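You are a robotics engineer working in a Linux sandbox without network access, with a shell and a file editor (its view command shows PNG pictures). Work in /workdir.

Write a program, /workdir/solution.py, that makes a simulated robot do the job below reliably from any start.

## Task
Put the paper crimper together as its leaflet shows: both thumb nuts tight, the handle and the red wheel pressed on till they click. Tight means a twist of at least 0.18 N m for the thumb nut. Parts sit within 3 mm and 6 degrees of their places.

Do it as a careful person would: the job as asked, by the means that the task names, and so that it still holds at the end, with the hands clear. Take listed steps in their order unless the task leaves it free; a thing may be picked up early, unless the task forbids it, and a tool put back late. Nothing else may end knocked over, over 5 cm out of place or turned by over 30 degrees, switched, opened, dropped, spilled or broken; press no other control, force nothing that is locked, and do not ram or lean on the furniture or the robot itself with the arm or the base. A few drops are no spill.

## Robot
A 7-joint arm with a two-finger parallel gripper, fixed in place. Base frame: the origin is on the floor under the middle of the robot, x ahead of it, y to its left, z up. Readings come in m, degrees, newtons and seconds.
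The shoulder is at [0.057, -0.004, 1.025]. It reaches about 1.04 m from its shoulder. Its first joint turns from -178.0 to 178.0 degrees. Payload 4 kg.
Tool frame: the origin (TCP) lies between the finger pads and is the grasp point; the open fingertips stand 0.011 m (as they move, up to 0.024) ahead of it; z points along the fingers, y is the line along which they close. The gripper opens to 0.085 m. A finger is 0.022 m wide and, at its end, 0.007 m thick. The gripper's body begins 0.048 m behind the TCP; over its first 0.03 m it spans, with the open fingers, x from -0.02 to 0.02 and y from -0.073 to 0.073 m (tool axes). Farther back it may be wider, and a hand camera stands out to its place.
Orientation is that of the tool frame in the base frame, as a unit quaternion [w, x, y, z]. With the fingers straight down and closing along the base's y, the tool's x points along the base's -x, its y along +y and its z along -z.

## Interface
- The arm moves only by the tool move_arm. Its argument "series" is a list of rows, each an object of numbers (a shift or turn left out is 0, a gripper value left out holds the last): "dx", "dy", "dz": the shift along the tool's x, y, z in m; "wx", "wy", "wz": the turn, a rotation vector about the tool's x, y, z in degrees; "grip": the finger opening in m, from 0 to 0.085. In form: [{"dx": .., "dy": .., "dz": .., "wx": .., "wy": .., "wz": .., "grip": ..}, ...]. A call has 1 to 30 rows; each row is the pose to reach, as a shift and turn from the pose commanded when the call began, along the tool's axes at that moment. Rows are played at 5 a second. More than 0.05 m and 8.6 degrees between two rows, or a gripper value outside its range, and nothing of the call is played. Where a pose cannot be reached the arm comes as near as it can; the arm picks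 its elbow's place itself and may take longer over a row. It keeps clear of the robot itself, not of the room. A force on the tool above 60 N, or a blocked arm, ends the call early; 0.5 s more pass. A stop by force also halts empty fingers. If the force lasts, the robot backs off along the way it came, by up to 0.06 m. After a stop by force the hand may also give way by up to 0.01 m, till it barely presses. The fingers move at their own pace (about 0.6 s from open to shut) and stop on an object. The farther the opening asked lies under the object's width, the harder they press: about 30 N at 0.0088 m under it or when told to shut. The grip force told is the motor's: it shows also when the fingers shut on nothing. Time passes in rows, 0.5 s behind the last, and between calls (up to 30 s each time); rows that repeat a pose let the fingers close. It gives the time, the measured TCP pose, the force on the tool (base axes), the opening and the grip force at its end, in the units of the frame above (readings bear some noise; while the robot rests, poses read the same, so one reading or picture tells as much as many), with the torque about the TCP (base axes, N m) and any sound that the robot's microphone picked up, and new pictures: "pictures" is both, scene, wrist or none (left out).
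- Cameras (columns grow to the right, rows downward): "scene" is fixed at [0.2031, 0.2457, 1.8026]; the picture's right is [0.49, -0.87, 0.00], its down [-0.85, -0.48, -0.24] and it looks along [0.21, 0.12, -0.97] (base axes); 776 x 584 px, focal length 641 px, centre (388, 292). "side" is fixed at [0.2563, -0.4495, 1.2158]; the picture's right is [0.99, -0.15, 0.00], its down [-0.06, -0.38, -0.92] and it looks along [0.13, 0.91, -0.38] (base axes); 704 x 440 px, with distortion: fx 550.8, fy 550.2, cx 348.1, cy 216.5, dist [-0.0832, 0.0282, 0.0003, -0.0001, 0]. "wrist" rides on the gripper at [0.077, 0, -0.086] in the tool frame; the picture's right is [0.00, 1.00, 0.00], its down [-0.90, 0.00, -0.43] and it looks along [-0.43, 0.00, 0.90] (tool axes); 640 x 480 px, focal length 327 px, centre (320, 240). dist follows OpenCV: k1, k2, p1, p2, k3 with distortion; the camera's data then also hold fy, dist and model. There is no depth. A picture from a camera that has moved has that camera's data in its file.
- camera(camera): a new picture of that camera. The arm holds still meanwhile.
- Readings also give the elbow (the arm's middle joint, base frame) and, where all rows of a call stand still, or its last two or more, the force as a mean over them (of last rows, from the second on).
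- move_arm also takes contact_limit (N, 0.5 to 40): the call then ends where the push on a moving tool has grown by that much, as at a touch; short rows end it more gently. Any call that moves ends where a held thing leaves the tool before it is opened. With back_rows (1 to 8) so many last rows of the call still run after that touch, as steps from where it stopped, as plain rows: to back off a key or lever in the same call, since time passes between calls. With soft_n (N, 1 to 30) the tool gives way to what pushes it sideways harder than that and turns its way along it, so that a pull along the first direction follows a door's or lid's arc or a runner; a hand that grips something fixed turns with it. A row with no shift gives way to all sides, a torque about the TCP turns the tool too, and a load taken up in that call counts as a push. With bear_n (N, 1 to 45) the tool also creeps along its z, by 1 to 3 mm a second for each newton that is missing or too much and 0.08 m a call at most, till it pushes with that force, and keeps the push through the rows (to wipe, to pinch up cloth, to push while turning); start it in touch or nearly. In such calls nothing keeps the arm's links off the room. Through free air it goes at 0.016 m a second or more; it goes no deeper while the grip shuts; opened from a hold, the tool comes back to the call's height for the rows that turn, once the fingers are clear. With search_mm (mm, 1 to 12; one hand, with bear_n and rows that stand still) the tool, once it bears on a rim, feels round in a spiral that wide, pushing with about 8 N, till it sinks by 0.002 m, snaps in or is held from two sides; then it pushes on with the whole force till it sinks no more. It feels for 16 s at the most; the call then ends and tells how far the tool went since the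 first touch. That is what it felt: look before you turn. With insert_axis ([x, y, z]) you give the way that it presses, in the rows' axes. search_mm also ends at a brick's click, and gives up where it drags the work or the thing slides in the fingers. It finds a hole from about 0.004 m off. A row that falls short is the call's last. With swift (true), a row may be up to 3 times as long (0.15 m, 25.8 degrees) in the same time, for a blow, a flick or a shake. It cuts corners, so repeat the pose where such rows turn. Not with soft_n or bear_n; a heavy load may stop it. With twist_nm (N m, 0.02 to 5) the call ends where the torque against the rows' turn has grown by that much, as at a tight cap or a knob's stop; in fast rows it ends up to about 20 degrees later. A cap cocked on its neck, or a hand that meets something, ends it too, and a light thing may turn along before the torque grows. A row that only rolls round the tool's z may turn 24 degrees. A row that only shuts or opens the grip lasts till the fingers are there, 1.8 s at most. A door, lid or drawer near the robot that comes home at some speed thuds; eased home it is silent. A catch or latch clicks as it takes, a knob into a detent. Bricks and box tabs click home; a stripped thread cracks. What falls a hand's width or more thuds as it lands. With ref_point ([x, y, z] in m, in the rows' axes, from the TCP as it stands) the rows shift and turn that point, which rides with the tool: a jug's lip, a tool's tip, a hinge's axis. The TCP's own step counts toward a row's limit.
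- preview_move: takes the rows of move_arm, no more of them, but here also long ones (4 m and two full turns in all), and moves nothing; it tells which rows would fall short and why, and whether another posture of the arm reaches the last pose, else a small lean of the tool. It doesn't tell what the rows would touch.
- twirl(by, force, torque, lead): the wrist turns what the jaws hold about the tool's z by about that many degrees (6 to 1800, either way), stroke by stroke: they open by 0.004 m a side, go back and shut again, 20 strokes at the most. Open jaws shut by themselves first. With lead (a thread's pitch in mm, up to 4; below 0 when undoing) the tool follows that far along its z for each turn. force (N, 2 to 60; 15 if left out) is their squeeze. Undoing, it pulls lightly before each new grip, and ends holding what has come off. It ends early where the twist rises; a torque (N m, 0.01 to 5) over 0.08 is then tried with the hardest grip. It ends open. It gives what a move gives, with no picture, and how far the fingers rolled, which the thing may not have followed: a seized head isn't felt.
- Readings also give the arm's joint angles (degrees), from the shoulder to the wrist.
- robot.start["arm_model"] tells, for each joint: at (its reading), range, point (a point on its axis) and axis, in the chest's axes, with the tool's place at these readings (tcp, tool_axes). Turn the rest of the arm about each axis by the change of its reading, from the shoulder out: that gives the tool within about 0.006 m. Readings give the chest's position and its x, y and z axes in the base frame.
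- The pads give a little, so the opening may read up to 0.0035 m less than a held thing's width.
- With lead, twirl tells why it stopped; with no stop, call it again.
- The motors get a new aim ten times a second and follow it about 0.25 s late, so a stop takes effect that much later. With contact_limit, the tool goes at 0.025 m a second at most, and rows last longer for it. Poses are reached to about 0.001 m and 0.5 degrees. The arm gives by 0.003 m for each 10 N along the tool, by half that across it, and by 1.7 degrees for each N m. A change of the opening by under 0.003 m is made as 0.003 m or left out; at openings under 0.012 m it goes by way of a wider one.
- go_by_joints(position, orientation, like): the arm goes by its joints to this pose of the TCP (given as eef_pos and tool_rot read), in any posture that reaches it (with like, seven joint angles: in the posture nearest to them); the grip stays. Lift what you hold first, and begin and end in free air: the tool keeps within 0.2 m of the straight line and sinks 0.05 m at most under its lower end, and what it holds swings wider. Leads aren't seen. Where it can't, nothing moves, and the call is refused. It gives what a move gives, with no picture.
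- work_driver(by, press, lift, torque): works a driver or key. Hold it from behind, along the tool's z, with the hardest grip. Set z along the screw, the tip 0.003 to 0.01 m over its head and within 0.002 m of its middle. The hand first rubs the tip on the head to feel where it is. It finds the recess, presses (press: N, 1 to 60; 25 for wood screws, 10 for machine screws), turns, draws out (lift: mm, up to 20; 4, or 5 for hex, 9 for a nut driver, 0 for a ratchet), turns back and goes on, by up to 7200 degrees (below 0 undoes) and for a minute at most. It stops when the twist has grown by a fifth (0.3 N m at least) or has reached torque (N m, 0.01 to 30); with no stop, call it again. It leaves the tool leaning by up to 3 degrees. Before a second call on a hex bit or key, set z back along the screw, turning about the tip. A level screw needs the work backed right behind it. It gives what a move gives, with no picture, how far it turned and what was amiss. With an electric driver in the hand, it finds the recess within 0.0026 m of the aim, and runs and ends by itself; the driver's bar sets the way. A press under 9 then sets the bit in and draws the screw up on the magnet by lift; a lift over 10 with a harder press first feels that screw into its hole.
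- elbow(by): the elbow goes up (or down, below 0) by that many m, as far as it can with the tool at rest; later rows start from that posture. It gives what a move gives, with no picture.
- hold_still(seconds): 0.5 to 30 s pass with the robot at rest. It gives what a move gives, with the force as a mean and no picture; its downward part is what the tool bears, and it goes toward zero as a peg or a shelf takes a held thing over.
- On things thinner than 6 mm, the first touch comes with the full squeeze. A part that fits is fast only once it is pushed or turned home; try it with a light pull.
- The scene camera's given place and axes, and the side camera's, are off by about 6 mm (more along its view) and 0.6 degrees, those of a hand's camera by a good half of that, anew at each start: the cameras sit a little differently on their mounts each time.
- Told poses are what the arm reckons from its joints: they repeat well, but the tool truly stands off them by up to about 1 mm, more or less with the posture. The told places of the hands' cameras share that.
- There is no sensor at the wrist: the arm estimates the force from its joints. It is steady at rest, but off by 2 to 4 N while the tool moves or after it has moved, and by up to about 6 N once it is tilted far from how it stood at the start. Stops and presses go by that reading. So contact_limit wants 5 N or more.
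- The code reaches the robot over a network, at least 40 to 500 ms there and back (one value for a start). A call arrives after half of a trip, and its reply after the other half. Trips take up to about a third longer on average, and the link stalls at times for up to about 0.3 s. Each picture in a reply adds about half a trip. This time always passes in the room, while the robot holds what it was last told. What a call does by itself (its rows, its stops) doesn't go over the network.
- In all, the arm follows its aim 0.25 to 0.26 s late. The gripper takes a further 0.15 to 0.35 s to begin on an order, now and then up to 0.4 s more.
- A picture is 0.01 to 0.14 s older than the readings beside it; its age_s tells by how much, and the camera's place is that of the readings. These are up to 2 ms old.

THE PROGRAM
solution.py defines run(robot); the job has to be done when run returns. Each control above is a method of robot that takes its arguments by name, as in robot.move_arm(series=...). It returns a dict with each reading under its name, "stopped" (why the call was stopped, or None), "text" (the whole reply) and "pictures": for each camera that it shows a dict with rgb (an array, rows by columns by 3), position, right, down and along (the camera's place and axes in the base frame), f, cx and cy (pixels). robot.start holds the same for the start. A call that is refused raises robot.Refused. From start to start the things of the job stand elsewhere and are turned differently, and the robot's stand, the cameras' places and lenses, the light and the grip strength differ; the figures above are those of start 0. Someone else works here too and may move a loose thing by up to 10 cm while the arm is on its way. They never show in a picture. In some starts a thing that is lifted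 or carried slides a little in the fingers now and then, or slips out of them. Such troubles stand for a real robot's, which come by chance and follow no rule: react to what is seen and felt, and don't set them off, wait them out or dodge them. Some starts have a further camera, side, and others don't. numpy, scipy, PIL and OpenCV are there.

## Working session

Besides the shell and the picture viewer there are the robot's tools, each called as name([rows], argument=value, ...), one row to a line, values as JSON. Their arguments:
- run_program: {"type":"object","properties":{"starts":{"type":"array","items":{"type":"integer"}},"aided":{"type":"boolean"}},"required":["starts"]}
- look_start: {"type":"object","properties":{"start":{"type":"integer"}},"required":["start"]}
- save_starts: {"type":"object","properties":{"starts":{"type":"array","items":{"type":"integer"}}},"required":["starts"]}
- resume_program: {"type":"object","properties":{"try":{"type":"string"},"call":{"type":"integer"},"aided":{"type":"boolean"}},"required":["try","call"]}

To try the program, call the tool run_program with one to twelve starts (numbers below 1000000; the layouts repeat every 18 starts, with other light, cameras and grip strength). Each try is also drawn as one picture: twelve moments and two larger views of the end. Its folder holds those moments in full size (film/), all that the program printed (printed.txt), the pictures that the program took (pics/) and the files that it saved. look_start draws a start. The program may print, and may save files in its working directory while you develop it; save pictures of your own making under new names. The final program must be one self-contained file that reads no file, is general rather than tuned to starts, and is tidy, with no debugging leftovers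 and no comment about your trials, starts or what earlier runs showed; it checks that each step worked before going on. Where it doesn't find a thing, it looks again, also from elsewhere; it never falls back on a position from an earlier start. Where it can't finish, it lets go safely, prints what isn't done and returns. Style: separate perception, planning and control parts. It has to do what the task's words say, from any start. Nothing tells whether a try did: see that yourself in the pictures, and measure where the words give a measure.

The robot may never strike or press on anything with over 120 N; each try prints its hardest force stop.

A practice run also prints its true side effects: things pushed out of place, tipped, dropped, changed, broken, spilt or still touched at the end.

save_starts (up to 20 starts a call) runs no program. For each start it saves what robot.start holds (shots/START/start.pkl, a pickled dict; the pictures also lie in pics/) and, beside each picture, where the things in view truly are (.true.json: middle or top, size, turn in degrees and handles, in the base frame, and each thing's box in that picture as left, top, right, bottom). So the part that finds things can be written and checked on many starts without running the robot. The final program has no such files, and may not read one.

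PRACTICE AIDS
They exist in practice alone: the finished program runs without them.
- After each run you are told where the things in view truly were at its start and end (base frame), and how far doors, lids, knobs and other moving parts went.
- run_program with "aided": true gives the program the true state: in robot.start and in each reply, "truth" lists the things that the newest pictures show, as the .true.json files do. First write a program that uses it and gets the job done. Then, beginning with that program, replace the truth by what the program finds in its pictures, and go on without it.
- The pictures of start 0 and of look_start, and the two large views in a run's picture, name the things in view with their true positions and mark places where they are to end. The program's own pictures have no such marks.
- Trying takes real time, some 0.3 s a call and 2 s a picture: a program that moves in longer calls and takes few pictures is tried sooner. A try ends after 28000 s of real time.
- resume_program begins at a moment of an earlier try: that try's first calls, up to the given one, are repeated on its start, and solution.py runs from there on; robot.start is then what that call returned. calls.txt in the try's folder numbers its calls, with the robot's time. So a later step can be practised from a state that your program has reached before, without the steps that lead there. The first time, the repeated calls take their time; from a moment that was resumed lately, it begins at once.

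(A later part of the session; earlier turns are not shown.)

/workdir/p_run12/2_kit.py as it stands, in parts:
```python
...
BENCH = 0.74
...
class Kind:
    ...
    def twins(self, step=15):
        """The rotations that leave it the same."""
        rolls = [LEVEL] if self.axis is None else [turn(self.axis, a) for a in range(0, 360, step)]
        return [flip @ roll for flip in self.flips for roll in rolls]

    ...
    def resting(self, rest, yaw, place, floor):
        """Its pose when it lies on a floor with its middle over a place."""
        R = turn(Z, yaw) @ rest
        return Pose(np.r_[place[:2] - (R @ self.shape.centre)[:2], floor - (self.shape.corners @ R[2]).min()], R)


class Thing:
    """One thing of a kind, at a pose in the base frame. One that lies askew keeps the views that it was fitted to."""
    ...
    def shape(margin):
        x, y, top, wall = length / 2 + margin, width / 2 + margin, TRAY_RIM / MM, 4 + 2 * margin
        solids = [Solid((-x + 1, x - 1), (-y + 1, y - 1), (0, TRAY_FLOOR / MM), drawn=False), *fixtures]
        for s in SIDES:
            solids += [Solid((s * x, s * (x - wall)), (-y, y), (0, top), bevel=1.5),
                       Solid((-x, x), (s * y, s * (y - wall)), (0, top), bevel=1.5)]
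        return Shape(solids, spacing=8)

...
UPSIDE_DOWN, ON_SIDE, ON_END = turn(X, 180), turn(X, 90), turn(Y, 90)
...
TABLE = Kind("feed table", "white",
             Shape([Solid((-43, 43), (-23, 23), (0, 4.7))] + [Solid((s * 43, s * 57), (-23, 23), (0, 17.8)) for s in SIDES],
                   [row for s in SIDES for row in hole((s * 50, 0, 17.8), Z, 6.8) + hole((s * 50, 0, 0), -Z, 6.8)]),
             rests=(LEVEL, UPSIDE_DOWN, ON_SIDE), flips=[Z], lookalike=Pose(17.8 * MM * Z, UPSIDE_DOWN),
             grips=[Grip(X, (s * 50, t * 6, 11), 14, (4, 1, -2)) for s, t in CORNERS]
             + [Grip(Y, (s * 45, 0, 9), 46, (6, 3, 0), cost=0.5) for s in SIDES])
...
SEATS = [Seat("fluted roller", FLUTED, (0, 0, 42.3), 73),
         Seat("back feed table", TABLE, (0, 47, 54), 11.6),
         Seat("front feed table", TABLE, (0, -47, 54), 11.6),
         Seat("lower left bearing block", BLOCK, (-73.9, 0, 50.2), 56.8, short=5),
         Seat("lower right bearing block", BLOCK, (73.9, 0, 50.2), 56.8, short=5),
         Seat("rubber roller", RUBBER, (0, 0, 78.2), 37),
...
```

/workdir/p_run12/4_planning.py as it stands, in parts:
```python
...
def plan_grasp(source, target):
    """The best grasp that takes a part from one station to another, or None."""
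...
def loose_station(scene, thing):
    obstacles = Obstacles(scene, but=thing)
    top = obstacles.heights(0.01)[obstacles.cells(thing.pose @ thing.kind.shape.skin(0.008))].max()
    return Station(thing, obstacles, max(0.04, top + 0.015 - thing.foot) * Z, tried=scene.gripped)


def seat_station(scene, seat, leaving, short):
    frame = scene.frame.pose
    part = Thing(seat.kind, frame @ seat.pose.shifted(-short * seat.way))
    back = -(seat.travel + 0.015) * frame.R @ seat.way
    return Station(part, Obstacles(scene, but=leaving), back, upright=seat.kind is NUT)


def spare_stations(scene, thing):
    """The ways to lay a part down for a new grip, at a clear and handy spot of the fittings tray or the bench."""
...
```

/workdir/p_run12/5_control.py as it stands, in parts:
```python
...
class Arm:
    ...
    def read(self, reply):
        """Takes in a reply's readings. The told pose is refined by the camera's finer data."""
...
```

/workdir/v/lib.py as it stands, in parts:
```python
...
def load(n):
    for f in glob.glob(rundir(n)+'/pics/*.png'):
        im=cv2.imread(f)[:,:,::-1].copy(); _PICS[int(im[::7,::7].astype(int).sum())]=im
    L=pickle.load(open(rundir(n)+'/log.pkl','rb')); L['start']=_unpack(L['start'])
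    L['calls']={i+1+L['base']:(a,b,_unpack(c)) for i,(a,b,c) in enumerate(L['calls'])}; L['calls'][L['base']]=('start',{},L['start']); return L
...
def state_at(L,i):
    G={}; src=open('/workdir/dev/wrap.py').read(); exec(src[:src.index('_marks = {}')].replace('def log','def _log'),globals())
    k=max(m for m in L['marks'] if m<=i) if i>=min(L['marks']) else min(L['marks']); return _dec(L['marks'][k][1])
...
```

```bash
cd /workdir; cat p/2_kit.py
```

```text
# ======================================================================================================================
# The kit and the hand
# ======================================================================================================================
# The frame's x runs along the rollers toward the wheel, its y away from the red stripe, its z up from the bench.

BENCH = 0.74
TRAY_FLOOR = 4 * MM
TRAY_RIM = 12 * MM
THREAD_PITCH_MM = 1.0
SIDES = (1, -1)
CORNERS = list(itertools.product(SIDES, SIDES))
LEVEL = np.eye(3)


class Grip:
    """A way to hold a part: the line of closing, the point between the pads, the width there, and how far past
    that point the fingertips may reach, best first. Measures are in mm."""

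    def __init__(self, closing, centre, width, bites, cost=0.0):
        self.closing, self.centre, self.width = closing, np.array(centre) * MM, width * MM
        self.bites, self.cost = np.array(bites) * MM, cost


class Kind:
    """A sort of thing. rests are the ways in which it can lie, the usual ones first; flips are the axes about which
    half a turn leaves it the same, axis is the one that it is round about, lookalike is a move that leaves all but
    its details in place, and bulk is the shape that the hand keeps clear of."""

    def __init__(self, name, colour, shape, rests=(LEVEL,), usual=1, flips=(), axis=None, lookalike=None, grips=(),
                 bulk=None):
        self.name, self.colour, self.shape, self.rests, self.usual = name, colour, shape, rests, usual
        self.axis, self.lookalike, self.grips, self.bulk = axis, lookalike, grips, bulk or shape
        self.flips = [LEVEL] + [turn(flip, 180) for flip in flips]
        self.long = shape.radius > 0.05

    def twins(self, step=15):
        """The rotations that leave it the same."""
        rolls = [LEVEL] if self.axis is None else [turn(self.axis, a) for a in range(0, 360, step)]
        return [flip @ roll for flip in self.flips for roll in rolls]

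    def turned(self, pose, R):
        """The pose with its middle kept and another rotation."""
        return Pose(pose @ self.shape.centre - R @ self.shape.centre, R)

    def nearest_twin(self, pose, like):
        """Of the poses that show the thing just as pose does, the one that is turned least from like."""
        twins = []
        for flip in self.flips:
            R = pose.R @ flip
            if self.axis is not None:
                R = swing(like.R @ self.axis, R @ self.axis) @ like.R
            twins.append(self.turned(pose, R))
        return min(twins, key=lambda twin: twin.distance(like)[1])

    def misfit(self, pose, like):
        """How far its farthest point lies from where it would be at another pose."""
        corners = self.shape.corners
        return float(np.linalg.norm(self.nearest_twin(pose, like) @ corners - like @ corners, axis=1).max())

    def yaws(self, rest, step):
        """The turns about the vertical that differ from each other when it lies that way."""
        if self.axis is not None and abs(Z @ rest @ self.axis) > 0.99:
            return [0.0]
        lying, turned = Pose(R=rest), Pose(R=turn(Z, 180) @ rest)
        return np.arange(0, 180 if self.nearest_twin(turned, lying).distance(lying)[1] < 1 else 360, step)

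    def resting(self, rest, yaw, place, floor):
        """Its pose when it lies on a floor with its middle over a place."""
        R = turn(Z, yaw) @ rest
        return Pose(np.r_[place[:2] - (R @ self.shape.centre)[:2], floor - (self.shape.corners @ R[2]).min()], R)


class Thing:
    """One thing of a kind, at a pose in the base frame. One that lies askew keeps the views that it was fitted to."""

    def __init__(self, kind, pose, quality=1.0, views=()):
        self.kind, self.pose, self.quality, self.views = kind, pose, quality, list(views)

    @property
    def centre(self):
        return self.pose @ self.kind.shape.centre

    @property
    def foot(self):
        return (self.pose @ self.kind.shape.corners)[:, 2].min()


def frame_shape():
    solids = [Solid((-95, 95), (-74.4, 74.4), (2.2, 11.9), bevel=1.4)]
    solids += [Solid((s * 68, s * 79.8), (-8.5, 8.5), (11.9, 34.4), bevel=1.4) for s in SIDES]
    for s, t in CORNERS:
        solids += [Solid((s * 68, s * 79.8), (t * 8.5, t * 26.6), (11.9, 107), bevel=1.4),
                   rod(2, (11.9, 54), 11.8, (s * 50, t * 47)),
                   rod(2, (54, 65.6), 5.7, (s * 50, t * 47), bevel=1.5),
                   rod(2, (107, 128.8 if s == t else 114.2), 5.6, (s * 74, t * 18), bevel=1.5, drawn=s != t)]
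    stripe = [(-30, -73.4, 11.9), (-30, -62.1, 11.9), (30, -62.1, 11.9), (30, -73.4, 11.9)]
    return Shape(solids, [row for a, b in zip(stripe, stripe[1:]) for row in line(a, b, Z)], spacing=3)


def tray_kind(name, length, width, fixtures=()):
    """A tray; the hand gives its rim 2 mm more room, since its pose is less sure than a part's."""
    def shape(margin):
        x, y, top, wall = length / 2 + margin, width / 2 + margin, TRAY_RIM / MM, 4 + 2 * margin
        solids = [Solid((-x + 1, x - 1), (-y + 1, y - 1), (0, TRAY_FLOOR / MM), drawn=False), *fixtures]
        for s in SIDES:
            solids += [Solid((s * x, s * (x - wall)), (-y, y), (0, top), bevel=1.5),
                       Solid((-x, x), (s * y, s * (y - wall)), (0, top), bevel=1.5)]
        return Shape(solids, spacing=8)

    return Kind(name, "blue", shape(0), flips=[Z], bulk=shape(2))


def roller_shape(body, extra=()):
    return Shape([body, *[rod(0, (s * 60, s * 84.6), 15.8, bevel=0.5) for s in SIDES], *extra])


UPSIDE_DOWN, ON_SIDE, ON_END = turn(X, 180), turn(X, 90), turn(Y, 90)
CHOCKS = [Solid((x - 4, x + 4), (y - 2, y + 2), (4, 23), drawn=False) for x in (-56, 37) for y in (3, 46, 75, 117)]
RIBS = [Solid((s * 46, s * 54), (-102, -42), (4, 12), drawn=False) for s in SIDES]
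ROLLER_GRIPS = [Grip(Y, (x, 0, 0), 35, (13, 10, 7), cost=abs(x) / 10) for x in (0, -22, 22)]

FRAME = Kind("frame", "teal", frame_shape())
TRAYS = [tray_kind("fittings tray", 280, 290), tray_kind("roller tray", 250, 270, CHOCKS + RIBS)]
FLUTED = Kind("fluted roller", "steel",
              roller_shape(rod(0, (-60.8, 60.8), 35.8, bevel=0.3),
                           [rod(0, (-62.9, 62.9), 31, bevel=1), rod(0, (84.6, 105.4), 9.4, bevel=2.5)]),
              axis=X, lookalike=Pose(R=turn(Z, 180)), grips=ROLLER_GRIPS)
RUBBER = Kind("rubber roller", "red", roller_shape(rod(0, (-62.6, 62.6), 35.9, bevel=3.6)),
              flips=[Z], axis=X, grips=ROLLER_GRIPS)
TABLE = Kind("feed table", "white",
             Shape([Solid((-43, 43), (-23, 23), (0, 4.7))] + [Solid((s * 43, s * 57), (-23, 23), (0, 17.8)) for s in SIDES],
                   [row for s in SIDES for row in hole((s * 50, 0, 17.8), Z, 6.8) + hole((s * 50, 0, 0), -Z, 6.8)]),
             rests=(LEVEL, UPSIDE_DOWN, ON_SIDE), flips=[Z], lookalike=Pose(17.8 * MM * Z, UPSIDE_DOWN),
             grips=[Grip(X, (s * 50, t * 6, 11), 14, (4, 1, -2)) for s, t in CORNERS]
             + [Grip(Y, (s * 45, 0, 9), 46, (6, 3, 0), cost=0.5) for s in SIDES])
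BLOCK = Kind("bearing block", "gold",
             Shape([Solid((-6.8, 6.8), (-7.9, 7.9), (0, 20), bevel=0.5)]
                   + [Solid((s * 6.8, s * 9.8), (-12.9, 12.9), (0, 20), bevel=1) for s in SIDES],
                   [row for s, t in CORNERS for row in line((s * 6.8, -7, 10 + t * 10), (s * 6.8, 7, 10 + t * 10), t * Z, 1.5)],
                   spacing=1.5),
             rests=(LEVEL, ON_END, ON_SIDE), flips=[X, Y, Z],
             grips=[Grip(X, (0, 0, 10), 19.6, (4, 2, 0, -2)), Grip(Y, (0, 0, 10), 25.8, (6, 4, 2), cost=1),
                    Grip(Z, (0, 0, 10), 20, (5, 3, 1), cost=1)])
BRIDGE = Kind("bridge plate", "teal",
              Shape([Solid((-82.9, 82.9), (-27, 27), (0, 7.9))] + [rod(2, (7.9, 16.5), 6, (s * 28, 0), bevel=1.5) for s in SIDES],
                    [row for s, t in CORNERS
                     for row in hole((s * 74, t * 18, 7.9), Z, 7.3) + hole((s * 74, t * 18, 0), -Z, 7.3)]),
              rests=(LEVEL, UPSIDE_DOWN), flips=[Z], lookalike=Pose(7.9 * MM * Z, UPSIDE_DOWN),
              grips=[Grip(Y, (x, 0, 4), 54, (8, 5, 3.3, 1.8), cost=abs(x) / 10) for x in (0, -18, 18, -36, 36)])
NUT = Kind("thumb nut", "black",
           Shape([rod(2, (4.9, 16), 25.4, bevel=0.3), rod(2, (0, 4.9), 15.4)],
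                 hole((0, 0, 16), Z, 6.4) + hole((0, 0, 0), -Z, 6.4), spacing=1.5),
           rests=(LEVEL, UPSIDE_DOWN, ON_SIDE), axis=Z, grips=[Grip(X, (0, 0, 10.5), 26.3, (7, 5, 3, 0.5))])
HANDLE = Kind("carrying handle", "black",
              Shape([Solid((-34.9, 34.9), (-7, 7), (24.2, 35.7), bevel=2.4)]
                    + [Solid((s * 21.1, s * 34.9), (-7, 7), (0, 24.2)) for s in SIDES]),
              rests=(LEVEL, ON_SIDE, UPSIDE_DOWN), usual=2, flips=[Z],
              grips=[Grip(X, (0, 0, 22), 70, (8, 4, 0, -3.5)), Grip(Y, (0, 0, 30), 14, (9, 6, 3), cost=0.3)])
WHEEL = Kind("turning wheel", "red", Shape([rod(2, (8.5, 26), 46.3, bevel=3), rod(2, (0, 8.5), 20)], hole((0, 0, 0), -Z, 10)),
             rests=(LEVEL, UPSIDE_DOWN, ON_SIDE), axis=Z, grips=[Grip(X, (0, 0, 17.5), 47, (10, 7, 4))])

PARTS = [FLUTED, RUBBER, TABLE, BLOCK, BRIDGE, NUT, HANDLE, WHEEL]
LEAFLET = Kind("leaflet", "white", Shape([Solid((-290, 290), (0, 20), (0, 310), drawn=False)]))
LEAFLET_STAND = Pose((0, 0.115, 0), turn(X, -26))


class Seat:
    """A part's place on the frame. It goes in along the way and is guided over the last mm of travel. Over the last
    snug mm it has to be screwed or pressed; it is let go so many mm short where the fingers can't follow it."""

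    def __init__(self, name, kind, place, travel, way=-Z, attitude=LEVEL, snug=0.0, short=0.0):
        self.name, self.kind, self.pose = name, kind, Pose(np.array(place) * MM, attitude)
        self.way, self.travel, self.snug, self.short = way, travel * MM, snug * MM, short * MM


SEATS = [Seat("fluted roller", FLUTED, (0, 0, 42.3), 73),
         Seat("back feed table", TABLE, (0, 47, 54), 11.6),
         Seat("front feed table", TABLE, (0, -47, 54), 11.6),
         Seat("lower left bearing block", BLOCK, (-73.9, 0, 50.2), 56.8, short=5),
         Seat("lower right bearing block", BLOCK, (73.9, 0, 50.2), 56.8, short=5),
         Seat("rubber roller", RUBBER, (0, 0, 78.2), 37),
         Seat("upper left bearing block", BLOCK, (-73.9, 0, 86.2), 20.8, short=5),
         Seat("upper right bearing block", BLOCK, (73.9, 0, 86.2), 20.8, short=5),
         Seat("bridge plate", BRIDGE, (0, 0, 107), 21.8),
         Seat("left thumb nut", NUT, (-74, -18, 115), 13.8, snug=6),
         Seat("right thumb nut", NUT, (74, 18, 115), 13.8, snug=6),
         Seat("carrying handle", HANDLE, (0, 0, 115), 8.5, snug=2.5),
         Seat("red wheel", WHEEL, (85, 0, 42.3), 20.4, way=-X, attitude=ON_END, snug=3)]


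@lru_cache(maxsize=None)
def assembly(count):
    """The frame with so many of its upright parts on it, as one thing."""
    parts = [solid.shifted(seat.pose.p) for seat in SEATS[:count] for solid in seat.kind.shape.solids]
    return Kind(FRAME.name, FRAME.colour, Shape(FRAME.shape.solids + parts, FRAME.shape.marks, spacing=3))


FULL_OPENING = 0.085
CAMERA_MOUNT = Pose((0.0772, 0, -0.0861), turn(Y, -25.5) @ turn(Z, 90))


def fingertip(gap):
    """How far the fingertips stand ahead of the TCP at this opening."""
    return (np.sqrt(57.1 ** 2 - (gap / MM / 2 - 5) ** 2) - 31.9) * MM


@lru_cache(maxsize=None)
def hand_shapes(gap_mm):
    """The pads, the rest of the fingers, and the hand's body with its camera, in the tool frame."""
    half, tip = gap_mm / 2, fingertip(gap_mm * MM) / MM
    pads, links = [], []
    for s in SIDES:
        pads.append(Solid((-11, 11), (s * half, s * (half + 7)), (tip - 38, tip), drawn=False))
        links += [Solid((-8, 8), (s * (half + 7), s * (half + 14)), (tip - 38, tip - 7), drawn=False),
                  Solid((-14, 14), (s * (half + 2), s * (half + 33)), (tip - 58, tip - 35), drawn=False),
                  Solid((-20, 20), (s * (half + 2), s * (half + 16)), (-60, tip - 40), drawn=False)]
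    body = [Solid((-20, 20), (-73, 73), (-80, -48), drawn=False), rod(2, (-145, -66), 78, drawn=False),
            rod(2, (-330, -145), 94, drawn=False), Solid((55, 124), (-30, 30), (-130, -72), drawn=False)]
    return Shape(pads), Shape(links), Shape(body)


OPEN_PADS = Kind("open pads", "black",
                 Shape([Solid((-11.1, 11.1), (s * 43.2, s * 49.9), (-25.8, 12.2)) for s in SIDES],
                       [row for s in SIDES for row in line((11.1, s * 43, 8.7), (11.1, s * 50, 8.7), X, 0.6)], spacing=1.5))
```

```bash
cd /workdir; cat p/3_perception.py
```

```text
# ======================================================================================================================
# Perception
# ======================================================================================================================

class View:
    """A picture with its camera. For the wrist camera it also knows the tool's pose and the fingers' gap."""

    def __init__(self, picture, mount=None, gap=None):
        rgb = picture["rgb"]
        self.f, self.middle = picture["f"], np.array([picture["cx"], picture["cy"]]) - 0.5
        if picture.get("dist") is not None:
            lens = np.array([[self.f, 0, self.middle[0]], [0, picture.get("fy", self.f), self.middle[1]], [0, 0, 1]])
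            pinhole = lens.copy()
            pinhole[1, 1] = self.f
            rgb = cv2.undistort(rgb, lens, np.array(picture["dist"], float), None, pinhole)
        self.image = cv2.GaussianBlur(rgb.astype(np.float32), (0, 0), 0.6)
        self.size = np.array(rgb.shape[1::-1])
        axes = np.array([picture["right"], picture["down"], picture["along"]]).T
        self.camera = Pose(picture["position"], Rotation.from_matrix(axes).as_matrix())
        self.tool, self.hand, self.layers = None, [], {}
        if mount is not None:
            self.tool = self.camera @ CAMERA_MOUNT.inv()
            self.camera = self.tool @ mount
            self.hand = [(shape, self.tool) for shape in hand_shapes(round(gap / MM))[:2]]

    def project(self, points):
        q = self.camera.inv() @ points
        return q[..., :2] / np.maximum(q[..., 2:], 1e-3) * self.f + self.middle

    def frames(self, points, border=6):
        """Which of the points fall inside the picture."""
        pixels = self.project(points)
        ahead = (points - self.camera.p) @ self.camera.R[:, 2] > 0.04
        return ahead & (pixels > border).all(-1) & (pixels < self.size - border).all(-1)

    def sees(self, points, others=()):
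        """Which of the points are in the picture and hidden neither by the hand nor by the other things."""
        seen = self.frames(points)
        for shape, pose in self.hand + [(thing.kind.shape, thing.pose) for thing in others]:
            if seen.any() and self.may_hide(shape, pose, points):
                local = pose.inv()
                seen[seen] = ~shape.hides(local @ self.camera.p, local @ points[seen])
        return seen

    def may_hide(self, shape, pose, points):
        sight, to_shape = unit(points - self.camera.p), pose @ shape.centre - self.camera.p
        return np.linalg.norm(np.cross(sight, to_shape), axis=1).min() < shape.radius

    def pixel_size(self, point):
        return float((point - self.camera.p) @ self.camera.R[:, 2]) / self.f

    def layer(self, name):
        """A map of how much each pixel has a colour (0 to 1), or the picture's structure tensor."""
        if not self.layers:
            self.layers = colour_layers(self.image)
            gx, gy = (cv2.Sobel(self.image, cv2.CV_32F, *order, scale=1 / 8) for order in ((1, 0), (0, 1)))
            self.layers["tensor"] = np.dstack([(gx * gx).sum(2), 2 * (gx * gy).sum(2), (gy * gy).sum(2)])
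            self.layers["clear"] = np.ones(self.image.shape[:2], np.float32)
            for shape, pose in self.hand:
                self.layers["clear"] *= 1 - cv2.dilate(self.silhouette(shape, pose), np.ones((7, 7)))
        return self.layers[name]

    def silhouette(self, shape, pose):
        mask = np.zeros(self.image.shape[:2], np.uint8)
        for solid in shape.solids:
            pixels = np.clip(self.project(pose @ solid.corners), -4000, 4000)
            cv2.fillConvexPoly(mask, cv2.convexHull(np.round(pixels * 16).astype(np.int32)), 1, shift=4)
        return mask


def sample(layer, pixels):
    pixels = np.atleast_3d(pixels.astype(np.float32)) if pixels.ndim == 3 else pixels[None].astype(np.float32)
    return cv2.remap(layer, pixels, None, cv2.INTER_LINEAR)


def colour_layers(image):
    """Rates each pixel for each of the kit's colours, by chroma and by brightness against the bench and trays."""
    r, g, b = np.moveaxis(np.log(image + 8), 2, 0)
    redness, blueness, bright = r - g, b - g, image.max(2)
    blue = ramp(blueness, 0.1, 0.17) * ramp(-redness, -0.05, 0.03)
    plain = (1 - ramp(np.abs(blueness), 0.12, 0.2)) * (1 - ramp(np.abs(redness), 0.16, 0.24))
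    ground = (bright > 80) & (bright < 235) & (redness < -0.02) & ((plain > 0.5) | (blue > 0.5))
    light = bright / (np.median(bright[ground]) if ground.sum() > 500 else 160)
    grain = np.sqrt(np.maximum(cv2.blur(light * light, (5, 5)) - cv2.blur(light, (5, 5)) ** 2, 0))
    grey = plain * ramp(light, 0.35, 0.5)
    glare = np.maximum(ramp(light, 1.15, 1.35), ramp(image[..., 1], 205, 230)) * (1 - blue)
    layers = {"blue": blue * ramp(light, 0.25, 0.35),
              "teal": ramp(-redness, 0.15, 0.26) * ramp(-blueness, -0.15, -0.08) * ramp(blueness, -0.4, -0.3),
              "gold": np.maximum(ramp(-blueness, 0.15, 0.4) * ramp(-redness, -0.7, -0.5), 0.7 * glare),
              "red": ramp(redness, 0.3, 0.55) * ramp(blueness, -0.4, -0.25),
              "black": ramp(-light, -0.9, -0.4) * ramp(-blueness, -0.3, -0.2) * ramp(blueness, -0.4, -0.25)
              * (1 - ramp(np.abs(redness), 0.2, 0.3)),
              "white": grey * (0.5 + 0.5 * ramp(light, 1.08, 1.22)),
              "steel": plain * (0.5 + 0.5 * ramp(grain, 0.04, 0.1))}
    return {name: layer.astype(np.float32) for name, layer in layers.items()}


class Outline:
    """The edge points of a shape at a pose that a view shows, with their pixels and outward normals there."""

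    def __init__(self, shape, pose, view, others=()):
        eye = pose.inv() @ view.camera.p
        points, tangents, outward, silhouette = shape.outline(eye)
        self.facing = len(points)
        seen = view.frames(pose @ points) if shape is OPEN_PADS.shape else view.sees(pose @ points, others)
        points, tangents, outward = points[seen], tangents[seen], outward[seen]
        beyond = eye + (points + 1.2 * MM * outward - eye) * 3
        self.outer = silhouette[seen] & ~shape.hides(eye, beyond)
        self.points = pose @ points
        self.pixels = view.project(self.points)
        along = unit(view.project(pose @ (points + 1e-4 * tangents)) - self.pixels)
        normals = along[:, ::-1] * (1, -1)
        outwards = view.project(pose @ (points + 1e-4 * outward)) - self.pixels
        self.normals = normals * np.where((normals * outwards).sum(1) < 0, -1, 1)[:, None]

    def __len__(self):
        return len(self.points)

    @property
    def scant(self):
        return len(self) < max(20, 0.15 * self.facing) or self.outer.sum() < 8

    def weights(self):
        """Weights that sum to one and favour the rarer directions, so that a long thing's ends count too."""
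        bins = (np.arctan2(self.normals[:, 1], self.normals[:, 0]) % np.pi * 12 / np.pi).astype(int) % 12
        crowd = ndimage.convolve1d(np.bincount(bins, minlength=12), [1, 2, 3, 2, 1], mode="wrap")
        weights = (1 + self.outer) / (crowd[bins] + 0.1 * crowd.max()) ** 0.8
        return weights / weights.sum()

    def match(self, view, reach):
        """For each point, how many pixels outward the picture's edge lies, and how far it is to be trusted."""
        steps = np.arange(-reach - 1, reach + 1.01, 0.5)
        ray = self.pixels[:, None] + steps[:, None] * self.normals[:, None]
        along = (self.normals[:, ::-1] * (1, -1))[:, None]
        profile = sum(sample(view.image, ray + k * along) for k in (-1.2, 0, 1.2)) / 3
        slope, steps = np.linalg.norm(profile[:, 2:] - profile[:, :-2], axis=2), steps[1:-1]
        inner = slope[:, 1:-1]
        peaks = inner * (inner >= slope[:, :-2]) * (inner > slope[:, 2:]) * np.exp(-0.8 * (steps[1:-1] / reach) ** 2)
        rows, best = np.arange(len(self)), peaks.argmax(1) + 1
        before, peak, after = (slope[rows, best + k] for k in (-1, 0, 1))
        offsets = steps[best] + np.clip(0.25 * (before - after) / np.minimum(before - 2 * peak + after, -1e-6), -1, 1)
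        return offsets, ramp(peak, 3, 13) * (peaks.max(1) > 0)

    def support(self, view):
        """For each point, how well the picture bears it out, from 0 to 1."""
        offsets, trust = self.match(view, 2)
        slack = max(1, 0.5 * MM / view.pixel_size(self.points.mean(0)))
        return np.sqrt(trust) * ramp(-np.abs(offsets), -1.6 * slack, -0.7 * slack)

    def jacobian(self, view, origin):
        """How far each point moves outward, in pixels, for a nudge of the shape about an origin."""
        q = view.camera.inv() @ self.points
        slopes = np.c_[self.normals, -(self.normals * q[:, :2]).sum(1) / q[:, 2]] * (view.f / q[:, 2:])
        slopes = slopes @ view.camera.R.T
        return np.c_[slopes, np.cross(self.points - origin, slopes)]


def stiffness(shift_mm, turn_degrees, axes=LEVEL, pivot=(0, 0, 0)):
    """The weight of a belief about a pose that is good to so many mm and degrees along the given axes, at a pivot
    that lies so far from the pose's origin."""
    weight = np.zeros((6, 6))
    weight[:3, :3] = axes @ np.diag((np.array(shift_mm, float) * MM) ** -2) @ axes.T
    weight[3:, 3:] = axes @ np.diag(np.radians(turn_degrees) ** -2) @ axes.T
    lever = np.eye(6)
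    lever[:3, 3:] = np.cross(np.eye(3), pivot).T
    return lever.T @ weight @ lever


def robust_step(groups, weight, offset, reach):
    """The step that best meets groups of edge equations (jacobian, offsets, trust) and a belief that it is -offset."""
    step = np.zeros(len(offset))
    for _ in range(6):
        normal, pull = weight.copy(), -weight @ offset
        for jacobian, offsets, trust in groups:
            w = trust / (1 + ((offsets - jacobian @ step) / max(0.6, reach / 4)) ** 2) ** 2
            w *= 4 * min(1, 100 / len(w))
            normal += (jacobian * w[:, None]).T @ jacobian
            pull += (jacobian * w[:, None]).T @ offsets
        step = np.linalg.solve(normal, pull)
    return step


def fit(shape, start, views, belief, others=(), reaches=(4, 3, 2, 2), prior=None):
    """Moves a shape from a pose till its edges lie on those in the views. belief ties it to the prior pose.
    The silhouette may lie a fraction of a pixel too far out or in, all round."""
    pose, prior, weight = start, prior or start, block_diag(belief, 0.4 ** -2)
    for reach in reaches:
        outlines = [(Outline(shape, pose, view, others), view) for view in views]
        groups = [(np.c_[o.jacobian(view, pose.p), o.outer], *o.match(view, reach)) for o, view in outlines if len(o) > 10]
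        pose = pose.nudged(robust_step(groups, weight, np.r_[pose.offset_from(prior), 0], reach)[:6])
    return pose


def rate(kind, pose, view, others=()):
    """How well a view bears out a thing at a pose, from 0 to 1: by its edges and by its colour."""
    outline = Outline(kind.shape, pose, view, others)
    if outline.scant:
        return 0.0
    inset = max(1.5, 1.5 * MM / view.pixel_size(pose.p))
    pixels, normals = outline.pixels[outline.outer], outline.normals[outline.outer]
    inside = np.maximum(*(sample(view.layer(kind.colour), pixels - k * inset * normals) for k in (1, 2))).mean()
    return float(outline.weights() @ outline.support(view) * ramp(inside, 0.05, 0.5))


def rate_all(kind, pose, views, others):
    return float(np.mean([rate(kind, pose, view, others) for view in views]))


def evidence(kind, pose, views, others):
    """How many more of a thing's edge points the views bear out than chance would."""
    outlines = [(Outline(kind.shape, pose, view, others), view) for view in views]
    return sum((outline.support(view) - 0.35).sum() for outline, view in outlines if not outline.scant)


def right_way_round(kind, pose, views, others):
    """The pose or its lookalike, whichever the views show more of; in doubt, the one that is the right way up."""
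    poses = [pose] if kind.lookalike is None else [pose, pose @ kind.lookalike]
    return max(poses, key=lambda p: evidence(kind, p, views, others) + 4 * p.R[2, 2] * (kind.axis is None))


def best_shift(kind, pose, view, shifts, others=()):
    """Of the shifts of a thing from a pose, the one that suits the view best: its score and the shifted pose."""
    outline = Outline(kind.shape, pose, view, others)
    if outline.scant:
        return -1.0, pose
    some = slice(None, None, 1 + len(outline) // 200)
    normals, outer, weights = outline.normals[some], outline.outer[some], outline.weights()[some]
    pixels = view.project(outline.points[some] + shifts[:, None])
    squares = np.c_[normals[:, 0] ** 2, normals.prod(1), normals[:, 1] ** 2]
    slope = np.sqrt(np.maximum((sample(view.layer("tensor"), pixels) * squares).sum(2), 0))
    score = np.average(slope / (slope + 6), axis=1, weights=weights)
    if outer.any():
        colour, inset = view.layer(kind.colour), max(2, 1.5 * MM / view.pixel_size(pose.p))
        inside, outside = (sample(colour, pixels[:, outer] + k * inset * normals[outer]) for k in (-1, 1))
        score += 0.7 * np.average(inside - outside, axis=1, weights=weights[outer])
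    return float(score.max()), pose.shifted(shifts[score.argmax()])


def grid(a, b, step):
    """Shifts on a square grid that reaches as far as two vectors do, to either side."""
    along, across = (np.arange(-n, n + 1)[:, None] * step * unit(v) for v in (a, b) for n in [int(np.linalg.norm(v) / step)])
    return (along[:, None] + across).reshape(-1, 3)


def plan_view(view, layer, height, middle, radius, cell):
    """A layer as it would look from straight above if all lay at one height, and which of its cells are seen."""
    steps = np.arange(-int(radius / cell), int(radius / cell) + 1) * cell
    points = np.dstack([*np.meshgrid(middle[0] + steps, middle[1] + steps), np.full((len(steps),) * 2, height)])
    pixels = np.clip(view.project(points), -10, 4000)
    return points, sample(view.layer(layer), pixels), sample(view.layer("clear"), pixels) * view.frames(points, 1)


@lru_cache(maxsize=None)
def footprints(kind, rest_index, cell):
    """For each yaw, a resting thing's footprint and a band round it, as masks that sum to one."""
    half = int((kind.shape.radius + 12 * MM) / cell) + 2
    band = np.ones((2 * int(max(3 * MM, 0.07 * kind.shape.radius) / cell + 1) + 1,) * 2, np.uint8)
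    prints, rest = [], kind.rests[rest_index]
    for yaw in kind.yaws(rest, 6 if kind.long else 15):
        pose = kind.resting(rest, yaw, np.zeros(3), 0)
        inside = np.zeros((2 * half + 1,) * 2, np.uint8)
        for solid in kind.shape.solids:
            corners = np.round(((pose @ solid.corners)[:, :2] / cell + half) * 16).astype(np.int32)
            cv2.fillConvexPoly(inside, cv2.convexHull(corners), 1, shift=4)
        around = cv2.dilate(inside, band, iterations=2) - cv2.dilate(inside, band if band.size > 9 else None)
        prints.append((yaw, inside.astype(np.float32) / inside.sum(), around.astype(np.float32) / around.sum()))
    return prints


def likely_places(kind, rest_index, view, middle, radius, floor, count):
< truncated lines 272-408 >
...nt=2, least=0.3):
        for flip in (LEVEL, turn(Z, 180)):
            pose = frame.pose @ Pose(R=flip)
            stripe = pose @ (np.array([(x, y, 12) for x in range(-24, 25, 6) for y in (-70, -66)]) * MM)
            if sample(view.layer("red"), view.project(stripe)).mean() > 0.35:
                return pose
    return None


def frame_near(near, view, seated):
    """The pose, within a hand's breadth of another, at which a view shows the frame with its seated parts best."""
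    kind, shifts = assembly(len(seated)), grid(0.105 * X, 0.105 * Y, 2.5 * MM)
    tried = [best_shift(kind, Pose(near.p, turn(Z, near.yaw + yaw)), view, shifts) for yaw in range(-30, 31, 3)]
    return max(tried, key=lambda t: t[0])[1]


def mount_by_pads(views):
    """The camera's place on the hand, by where views show the open pads."""
    fitted = []
    for view in views:
        axes = view.camera.R.T
        shifts = np.vstack([grid(0.012 * axes[0], 0.012 * axes[1], 0.6 * MM) + k * 3 * MM * axes[2] for k in range(-4, 5)])
        _, start = best_shift(OPEN_PADS, view.tool, view, shifts)
        pads = fit(OPEN_PADS.shape, start, [view], stiffness((5, 5, 5), (0.1, 0.1, 0.1)))
        fitted.append((rate(OPEN_PADS, pads, view), pads.inv() @ view.camera))
    return max(fitted, key=lambda f: f[0])[1]


def calibrate(frame, mount, slack, views, others):
    """Fits the frame's pose and the camera's place on the hand together, to the frame's edges in views from
    several sides and to the open pads in them. Gives both, and how well the views bear them out."""
    belief = block_diag(stiffness((30, 30, 0.3), (0.1, 0.1, 10)), stiffness((5, 5, 5), (0.6, 0.6, 0.6)) / slack ** 2)
    frame_prior, mount_prior = Pose(np.r_[frame.p[:2], BENCH], turn(Z, frame.yaw)), mount
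    for reach in (9, 7, 5, 4, 3, 3, 2, 2):
        groups = []
        for view in views:
            view.camera = view.tool @ mount
            for kind, pose in ((FRAME, frame), (OPEN_PADS, view.tool)):
                outline = Outline(kind.shape, pose, view, others)
                if not outline.scant:
                    jacobian = np.c_[outline.jacobian(view, frame.p) * (kind is FRAME),
                                     -outline.jacobian(view, view.camera.p) @ block_diag(view.tool.R, view.tool.R)]
                    groups.append((jacobian, *outline.match(view, reach if kind is FRAME else min(reach, 3))))
        step = robust_step(groups, belief, np.r_[frame.offset_from(frame_prior), mount.offset_from(mount_prior)], reach)
        frame, mount = frame.nudged(step[:6]), mount.nudged(step[6:])
    return frame, mount, np.median([rate(FRAME, frame, view, others) for view in views])


def measure_frame(near, mount, views, seated):
    """The frame's pose, the camera's place on the hand and their quality, from views of the frame near a pose.
    A camera's place that has been measured before is kept."""
    mount, slack = (mount_by_pads(views), 1) if mount is CAMERA_MOUNT else (mount, 0.01)
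    for view in views:
        view.camera = view.tool @ mount
    starts = [frame_near(near, view, seated) for view in views[:3]] + [near]
    fits = [calibrate(start, mount, slack, views, [Thing(seat.kind, start @ seat.pose) for seat in seated]) for start in starts]
    frame, mount, quality = max(fits, key=lambda fitted: fitted[2])
    for view in views:
        view.camera = view.tool @ mount
    return frame, mount, quality


class Load:
    """A part in the fingers, with its pose in the tool frame. The wrist camera follows how it slides from there."""

    def __init__(self, thing, grasp, width, view, others):
        self.kind, self.grasp, self.width = thing.kind, grasp, width
        pose, grip = view.tool.inv() @ thing.pose, grasp.grip
        closing = pose.R @ grip.closing
        R = swing(closing, Y * np.sign(closing[1])) @ pose.R
        squared = Pose((pose @ grip.centre) * (1, 0, 1) - R @ grip.centre, R)
        self.pose, _ = self.measure(view, squared, (1, 0.15, 0.2), (0.3, 0.7, 0.3), others)
        self.image, self.quality = self.measure(view, self.pose, (2, 0.3, 2), (0.7, 3, 0.7), others)
        self.taken = self.image.inv() @ self.pose

    def measure(self, view, start, shift_mm, turn_degrees, others):
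        """The pose, in the tool frame, that fits a view best near a start, and how well it does."""
        start = view.tool @ start
        belief = stiffness(shift_mm, turn_degrees, view.tool.R, start.R @ self.grasp.grip.centre)
        pose = fit(self.kind.shape, start, [view], belief, others, (6, 4, 3, 2, 2))
        return view.tool.inv() @ self.kind.nearest_twin(pose, start), rate(self.kind, pose, view, others)

    def slides(self, view, others):
        """The likeliest poses that it may have slid and swung to between the pads."""
        shifts = (grid(0.016 * X, 0.012 * Z, 0.7 * MM) + 0.004 * Z) @ view.tool.R.T
        pivot = Pose(self.image @ self.grasp.grip.centre)
        swung = [view.tool @ pivot @ Pose(R=turn(Y, angle)) @ pivot.inv() @ self.image for angle in range(-44, 45, 4)]
        tried = sorted((best_shift(self.kind, pose, view, shifts, others) for pose in swung), key=lambda t: -t[0])
        return [view.tool.inv() @ pose for _, pose in tried[:4]]

    def track(self, view, others):
        """Follows it in a view, if another pose suits that clearly better; tells whether it was seen well."""
        still = rate(self.kind, view.tool @ self.image, view, others)
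        starts = [self.image] + (self.slides(view, others) if still < 0.75 * self.quality else [])
        image, quality = max((self.measure(view, start, (2, 0.3, 2), (0.7, 4, 0.7), others) for start in starts),
                             key=lambda fitted: fitted[1] - 10 * self.kind.misfit(fitted[0], self.image))
        slid = quality > max(still + 0.15 + 10 * self.kind.misfit(image, self.image), 0.8 * self.quality)
        log("load", self.kind.name, (self.pose @ self.grasp.grip.centre - self.grasp.hand.inv() @ self.grasp.grip.centre) * 1e3, "SLID" if slid else "slide", (image @ self.grasp.grip.centre - self.image @ self.grasp.grip.centre) * 1e3, np.degrees(image.offset_from(self.image)[3:]), "q", np.array([self.quality, still, quality]))
        if slid:
            self.image, self.pose = image, image @ self.taken
        return slid or still > 0.5 * self.quality


class Scene:
    """What is known to be where, and the tool poses at which parts have been gripped."""

    def __init__(self):
        self.frame, self.anchor, self.trays, self.loose, self.seated, self.gripped = None, None, [], [], [], []

    def mounted(self):
        return [Thing(seat.kind, self.frame.pose @ seat.pose) for seat in self.seated]

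    def things(self, but=None):
        return [thing for thing in [self.frame] + self.trays + self.loose + self.mounted() if thing is not but]

    def leaflet(self):
        return Thing(LEAFLET, self.frame.pose @ LEAFLET_STAND)

    def to_mount(self, kind):
        return sum(seat.kind is kind and seat not in self.seated for seat in SEATS)

    def missing(self, kind):
        return self.to_mount(kind) > sum(thing.kind is kind for thing in self.loose)

    def floors(self, kind, place):
        """The heights that a thing of a kind may rest on at a place, the likeliest first."""
        if (np.abs(self.frame.pose.inv() @ place)[:2] < FRAME.shape.solids[0].half[:2]).all():
            return [BENCH + FRAME.shape.solids[0].corners[:, 2].max(), BENCH]
        for tray in self.trays:
            inset = (tray.kind.shape.solids[0].half - np.abs(tray.pose.inv() @ place))[:2].min()
            if inset > -8 * MM:
                return [BENCH + TRAY_RIM] * (kind is BRIDGE) + [BENCH + TRAY_FLOOR] + [BENCH] * int(inset < 8 * MM)
        return [BENCH] + [BENCH + TRAY_FLOOR] * (len(self.trays) < len(TRAYS))

    def fits_in(self, thing):
        """Whether a thing has room beside the frame, what is mounted on it, and the leaflet."""
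        return not any(overlap(thing, other, MM if other.kind is thing.kind else -MM)
                       for other in [self.frame, self.leaflet()] + self.mounted())

    def is_new(self, thing):
        return self.fits_in(thing) and not any(overlap(thing, other) for other in self.loose if other.kind is thing.kind)

    def search(self, kind, view, middle, radius, count, rests):
        fixed = [self.frame, self.leaflet()] + self.mounted()
        return list(filter(self.fits_in, find(kind, view, middle, radius, partial(self.floors, kind), fixed, count, rests)))

    def note(self, thing):
        """Enters a loose thing in place of those that it overlaps; of each kind only the best seen are kept."""
        kept = sorted([other for other in self.loose if not overlap(thing, other)] + [thing], key=lambda t: -t.quality)
        self.loose = []
        for other in kept:
            if self.missing(other.kind):
                self.loose.append(other)

    def restock(self, sights):
        """Finds the trays and the loose parts anew, in views of spots: first one of each tray, then others for what
        is still missing. The trays face as the frame does. Of two things in one place, a long one is the likelier."""
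        pairs = [[(tray, merit(tray, view, [self.frame])) for kind, (view, spot) in zip(kinds, sights)
                  for tray in find(kind, view, spot, 0.14, on_bench, [self.frame], least=0.25)]
                 for kinds in itertools.permutations(TRAYS)]
        self.trays = [Thing(tray.kind, tray.kind.nearest_twin(tray.pose, self.frame.pose), tray.quality)
                      for tray, _ in max(pairs, key=lambda pair: sum(score for _, score in pair))]
        self.loose = []
        for index, (view, spot) in enumerate(sights):
            for kind in filter(self.to_mount if index < len(TRAYS) else self.missing, PARTS):
                for thing in self.search(kind, view, spot, 0.25, self.to_mount(kind), range(kind.usual)):
                    if all(thing.quality + 0.25 * kind.long > other.quality + 0.25 * other.kind.long
                           for other in self.loose if overlap(thing, other)):
                        self.note(thing)

    def confirm(self, thing, view):
        """A loose thing as a close view shows it, or None when it isn't there."""
        kind = thing.kind
        self.loose.remove(thing)
        found = list(filter(self.is_new, self.search(kind, view, thing.centre, 0.03, 2, range(len(kind.rests)))))
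        seen = min(found, key=lambda t: np.linalg.norm(t.centre - thing.centre) - 0.05 * t.quality, default=None)
        if thing.views:
            askew = fit_askew(kind, thing.pose, thing.views + [view], self.things())
            flat = rate_all(kind, seen.pose, askew.views, self.things()) if seen else 0
            if rate(kind, askew.pose, view, self.things()) > 0.4 and askew.quality > flat + 0.05:
                seen = askew
        if seen:
            self.loose.append(seen)
        return seen

    def strays(self, kind, views, middle):
        """The patches of a kind's colour round a place that no known part accounts for."""
        alike = [thing for thing in self.loose + self.mounted() if thing.kind.colour == kind.colour]
        return [(place, yaw) for place, yaw in patches(kind, views, middle, 0.18)
                if (self.leaflet().pose.inv() @ place)[1] < 0.03
                and all(thing.kind.shape.distance(thing.pose.inv() @ place[None])[0] > 5 * MM for thing in alike)]

    def identify(self, kind, views, place, yaw):
        """Enters the thing of a kind that two close views show at a place: as lying flat, unless they clearly
        show it askew."""
        others, best = self.things(), Thing(kind, Pose(), 0.0)
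        for view, rest in itertools.product(views, range(len(kind.rests))):
            for thing in filter(self.is_new, self.search(kind, view, place, 0.03, 2, [rest])):
                pose = fit(kind.shape, thing.pose, views, LYING, others)
                best = max(best, Thing(kind, pose, rate_all(kind, pose, views, others)), key=lambda t: t.quality)
        log("flat", best.centre * 1e3, best.pose.yaw, best.pose.R[2], best.quality)
        if best.quality < 0.8:
            askew = find_askew(kind, views, place, yaw, min(self.floors(kind, place)), others)
            log("askew", askew.centre * 1e3, askew.pose.yaw, askew.pose.R[2], askew.quality)
            if askew.quality > best.quality + 0.08 and self.is_new(askew):
                best = askew
        if best.quality > 0.5:
            self.note(best)

    def place_frame(self, pose):
        self.anchor = Pose(np.r_[pose.p[:2], BENCH], turn(Z, pose.yaw))
        self.frame = Thing(FRAME, self.anchor)

    def track_frame(self, view, others=()):
        """Fits the frame anew to a close view; tells how well the view bears it out."""
        others = self.mounted() + list(others)
        belief = stiffness((1, 1, 0.5), (0.1, 0.1, 0.25))
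        pose = fit(FRAME.shape, self.frame.pose, [view], belief, others, (5, 3, 2, 2), self.anchor)
        self.frame = Thing(FRAME, pose, rate(FRAME, pose, view, others))
        return self.frame.quality

    def aim(self):
        """The frame's pose to aim by: its latest fit, evened out with the survey's unless it has clearly moved."""
        step = self.frame.pose.offset_from(self.anchor)
        return self.anchor.nudged(0.4 * step) if np.linalg.norm(step[:3]) < 2 * MM else self.frame.pose

    def at_seat(self, seat, views):
        """The part that views show at a seat or on its way into it."""
        kind, frame, others = seat.kind, self.frame.pose, self.things()
        shifts = -np.arange(0, seat.travel + 2 * MM, 0.7 * MM)[:, None] * (frame.R @ seat.way)
        starts = [frame @ seat.pose] + [best_shift(kind, frame @ seat.pose @ Pose(R=R), view, shifts, others)[1]
                                        for view in views for R in [LEVEL] + [turn(Z, 180)] * (kind is FLUTED)]
        belief = stiffness((0.7, 0.7, 2), (1.5, 1.5, 1.5), frame.R @ swing(Z, -seat.way))
        poses = [fit(kind.shape, start, views, belief, others) for start in starts]
        things = [Thing(kind, pose, rate_all(kind, pose, views, others), views) for pose in poses]
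        return max(things, key=lambda thing: thing.quality + 0.1 * (thing is things[0]))

    def is_home(self, seat, thing):
        home = Thing(seat.kind, self.frame.pose @ seat.pose)
        return (thing.kind is seat.kind and np.linalg.norm(thing.centre - home.centre) < 2.7 * MM
                and seat.kind.nearest_twin(thing.pose, home.pose).distance(home.pose)[1] < 5)

    def in_guide(self, seat, thing):
        """Whether a part stands on its way into its seat, where the frame already guides it."""
        place, way = self.frame.pose @ seat.pose, self.frame.pose.R @ seat.way
        back = np.clip((place @ seat.kind.shape.centre - thing.centre) @ way, 0, seat.travel - 2 * MM)
        return seat.kind.misfit(thing.pose, place.shifted(-back * way)) < 4 * MM
```

```bash
cd /workdir; cat > v/t24.py <<'E'
exec(open('/workdir/v/lib.py').read())
L=load('12_224'); print(sorted((k,v[0]) for k,v in L['marks'].items())[:12])
d,a=state_at(L,43); sc=d['scene']
print([(t.kind.name,t.centre*1e3) for t in sc.loose])
th=Thing(TABLE,TABLE.resting(UPSIDE_DOWN,122.3,np.array([.288,.4465,0]),BENCH)); sc.loose=[t for t in sc.loose if t.kind is not TABLE]+[th]
seat=SEATS[2]
src=loose_station(sc,th); goal=seat_station(sc,seat,th,0); stops=spare_stations(sc,th)
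t=time.time()
for s in stops:
    p=s.twins[0]; a=plan_grasp(src,s); b=plan_grasp(s,goal)
    print((p@TABLE.shape.centre)*1e3,p.R[2],round(p.yaw),a and round(a.cost,1),b and round(b.cost,1))
print(time.time()-t)
a=plan_grasp(src,src); print(a and a.cost)
E
python3 v/t24.py; cat v/t4.py
```

```text
[(6, 'fluted roller'), (12, 'fluted roller held'), (16, 'back feed table'), (21, 'back feed table held'), (25, 'front feed table'), (30, 'front feed table held'), (31, 'front feed table setback'), (43, 'front feed table setback'), (51, 'front feed table setback'), (59, 'front feed table setback'), (67, 'front feed table setback'), (75, 'front feed table setback')]
[('bearing block', array([228.75, 661.69, 761.9 ])), ('bearing block', array([426.41, 271.59, 753.95])), ('turning wheel', array([553.3 , 270.91, 756.88])), ('carrying handle', array([507.74, 182.53, 751.12])), ('thumb nut', array([589.25, 210.3 , 752.  ])), ('bearing block', array([388.31, 229.17, 753.96])), ('thumb nut', array([439.87, 162.44, 752.01])), ('bearing block', array([364.03, 273.96, 753.98])), ('bridge plate', array([ -3.24, 676.77, 760.39])), ('rubber roller', array([114.17, 795.52, 761.96]))]
[515.63 190.67 752.9 ] [0. 0. 1.] 0 None 1.8
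[515.63 190.67 752.9 ] [0. 0. 1.] 45 None 0.7
[515.63 190.67 752.9 ] [0. 0. 1.] 90 None 1.3
[515.63 190.67 752.9 ] [0. 0. 1.] 135 None None
[515.63 190.67 752.9 ] [ 0.  0. -1.] 0 1.9 None
[515.63 190.67 752.9 ] [ 0.  0. -1.] 45 1.9 None
[515.63 190.67 752.9 ] [ 0.  0. -1.] 90 2.1 None
[515.63 190.67 752.9 ] [ 0.  0. -1.] 135 5.2 None
[515.63 190.67 767.  ] [0. 1. 0.] 0 None 7.0
[515.63 190.67 767.  ] [0. 1. 0.] 45 None 7.0
[515.63 190.67 767.  ] [0. 1. 0.] 90 None None
[515.63 190.67 767.  ] [0. 1. 0.] 135 None None
[515.63 190.67 767.  ] [0. 1. 0.] 180 None 7.0
[515.63 190.67 767.  ] [0. 1. 0.] -135 None None
[515.63 190.67 767.  ] [0. 1. 0.] -90 None None
[515.63 190.67 767.  ] [0. 1. 0.] -45 None None
9.086837530136108
0.7578288240712314
exec(open('/workdir/v/lib.py').read())
NAMES={k.name:k for k in PARTS+TRAYS}
def scene_of(d):
    sc=Scene(); T=truth(d)
    FR={0:[.41,.495,0],1:[.375,.46,0],2:[.445,.46,0],4:[.41,.495,0],5:[.49,.11,0],6:[.269,.495,0],7:[.375,.53,0],8:[.304,.53,0],9:[.481,.495,0],10:[.375,.46,0],11:[.481,.495,0],12:[.516,.46,0],13:[.375,.46,0],14:[.375,.53,0],16:[.304,.46,0],17:[.41,.354,0],3:[.49,0,0],15:[.41,.46,0]}
    f=[t['centre'] for t in T if t['name']=='crimper frame']
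    f=f[0] if f else FR[d%18]
    sc.place_frame(Pose(f[:2]+[BENCH],turn(Z,-90 if d%18 in(3,5) else -45)))
    for t in T:
        k=NAMES.get(t['name'])
        if k is None: continue
        rest=LEVEL
        if k is HANDLE and t['foot_top_z'][1]-t['foot_top_z'][0]<.02: rest=ON_SIDE
        if k is BLOCK and t['foot_top_z'][1]-t['foot_top_z'][0]>.023: rest=ON_SIDE
        yaw=t['yaw']+(90 if k in(FLUTED,RUBBER) else 0)
        th=Thing(k,k.resting(rest,yaw,np.array(t['centre']),t['foot_top_z'][0]))
        if k in TRAYS: th.pose=k.nearest_twin(th.pose,sc.frame.pose)
        (sc.trays if k in TRAYS else sc.loose).append(th)
    return sc
def desc(tool): return 'lean%2.0f q%s'%(lean(tool),joint_angles(tool)[3:].round().astype(int))
def show(name,g,t0):
    bite=(g.hand.p-g.grip.centre)@g.hand.R[:,2]+fingertip(g.grip.width)
    print('%-26s %s cost %.1f w%2.0f bite %.0f gap %.0f pick %s place %s %.1fs'%(name,'  ' if g.direct else '>>',g.cost,g.grip.width*1e3,bite*1e3,g.gap*1e3,desc(g.source@g.hand),desc(g.target@g.hand),time.time()-t0))
if __name__=='__main__':
  only=os.environ.get('ONLY','').split(',')
  for d in map(int,sys.argv[1:]):
    sc=scene_of(d); print('--',d)
    for seat in SEATS:
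        c=[t for t in sc.loose if t.kind is seat.kind]
        if c:
            th=c[0]
            for n in range(4):
                if not any(o in seat.name for o in only): break
                t0=time.time(); g=plan_move(sc,th,seat,True)
                if g is None: print('%-26s NONE'%seat.name, th.centre, '%.1fs'%(time.time()-t0)); break
                if n or not g.direct or g.cost>float(os.environ.get('MIN',0)): show(seat.name,g,t0)
                if g.direct: break
                th.pose=g.target
            sc.loose.remove(th)
        sc.seated.append(seat)
```

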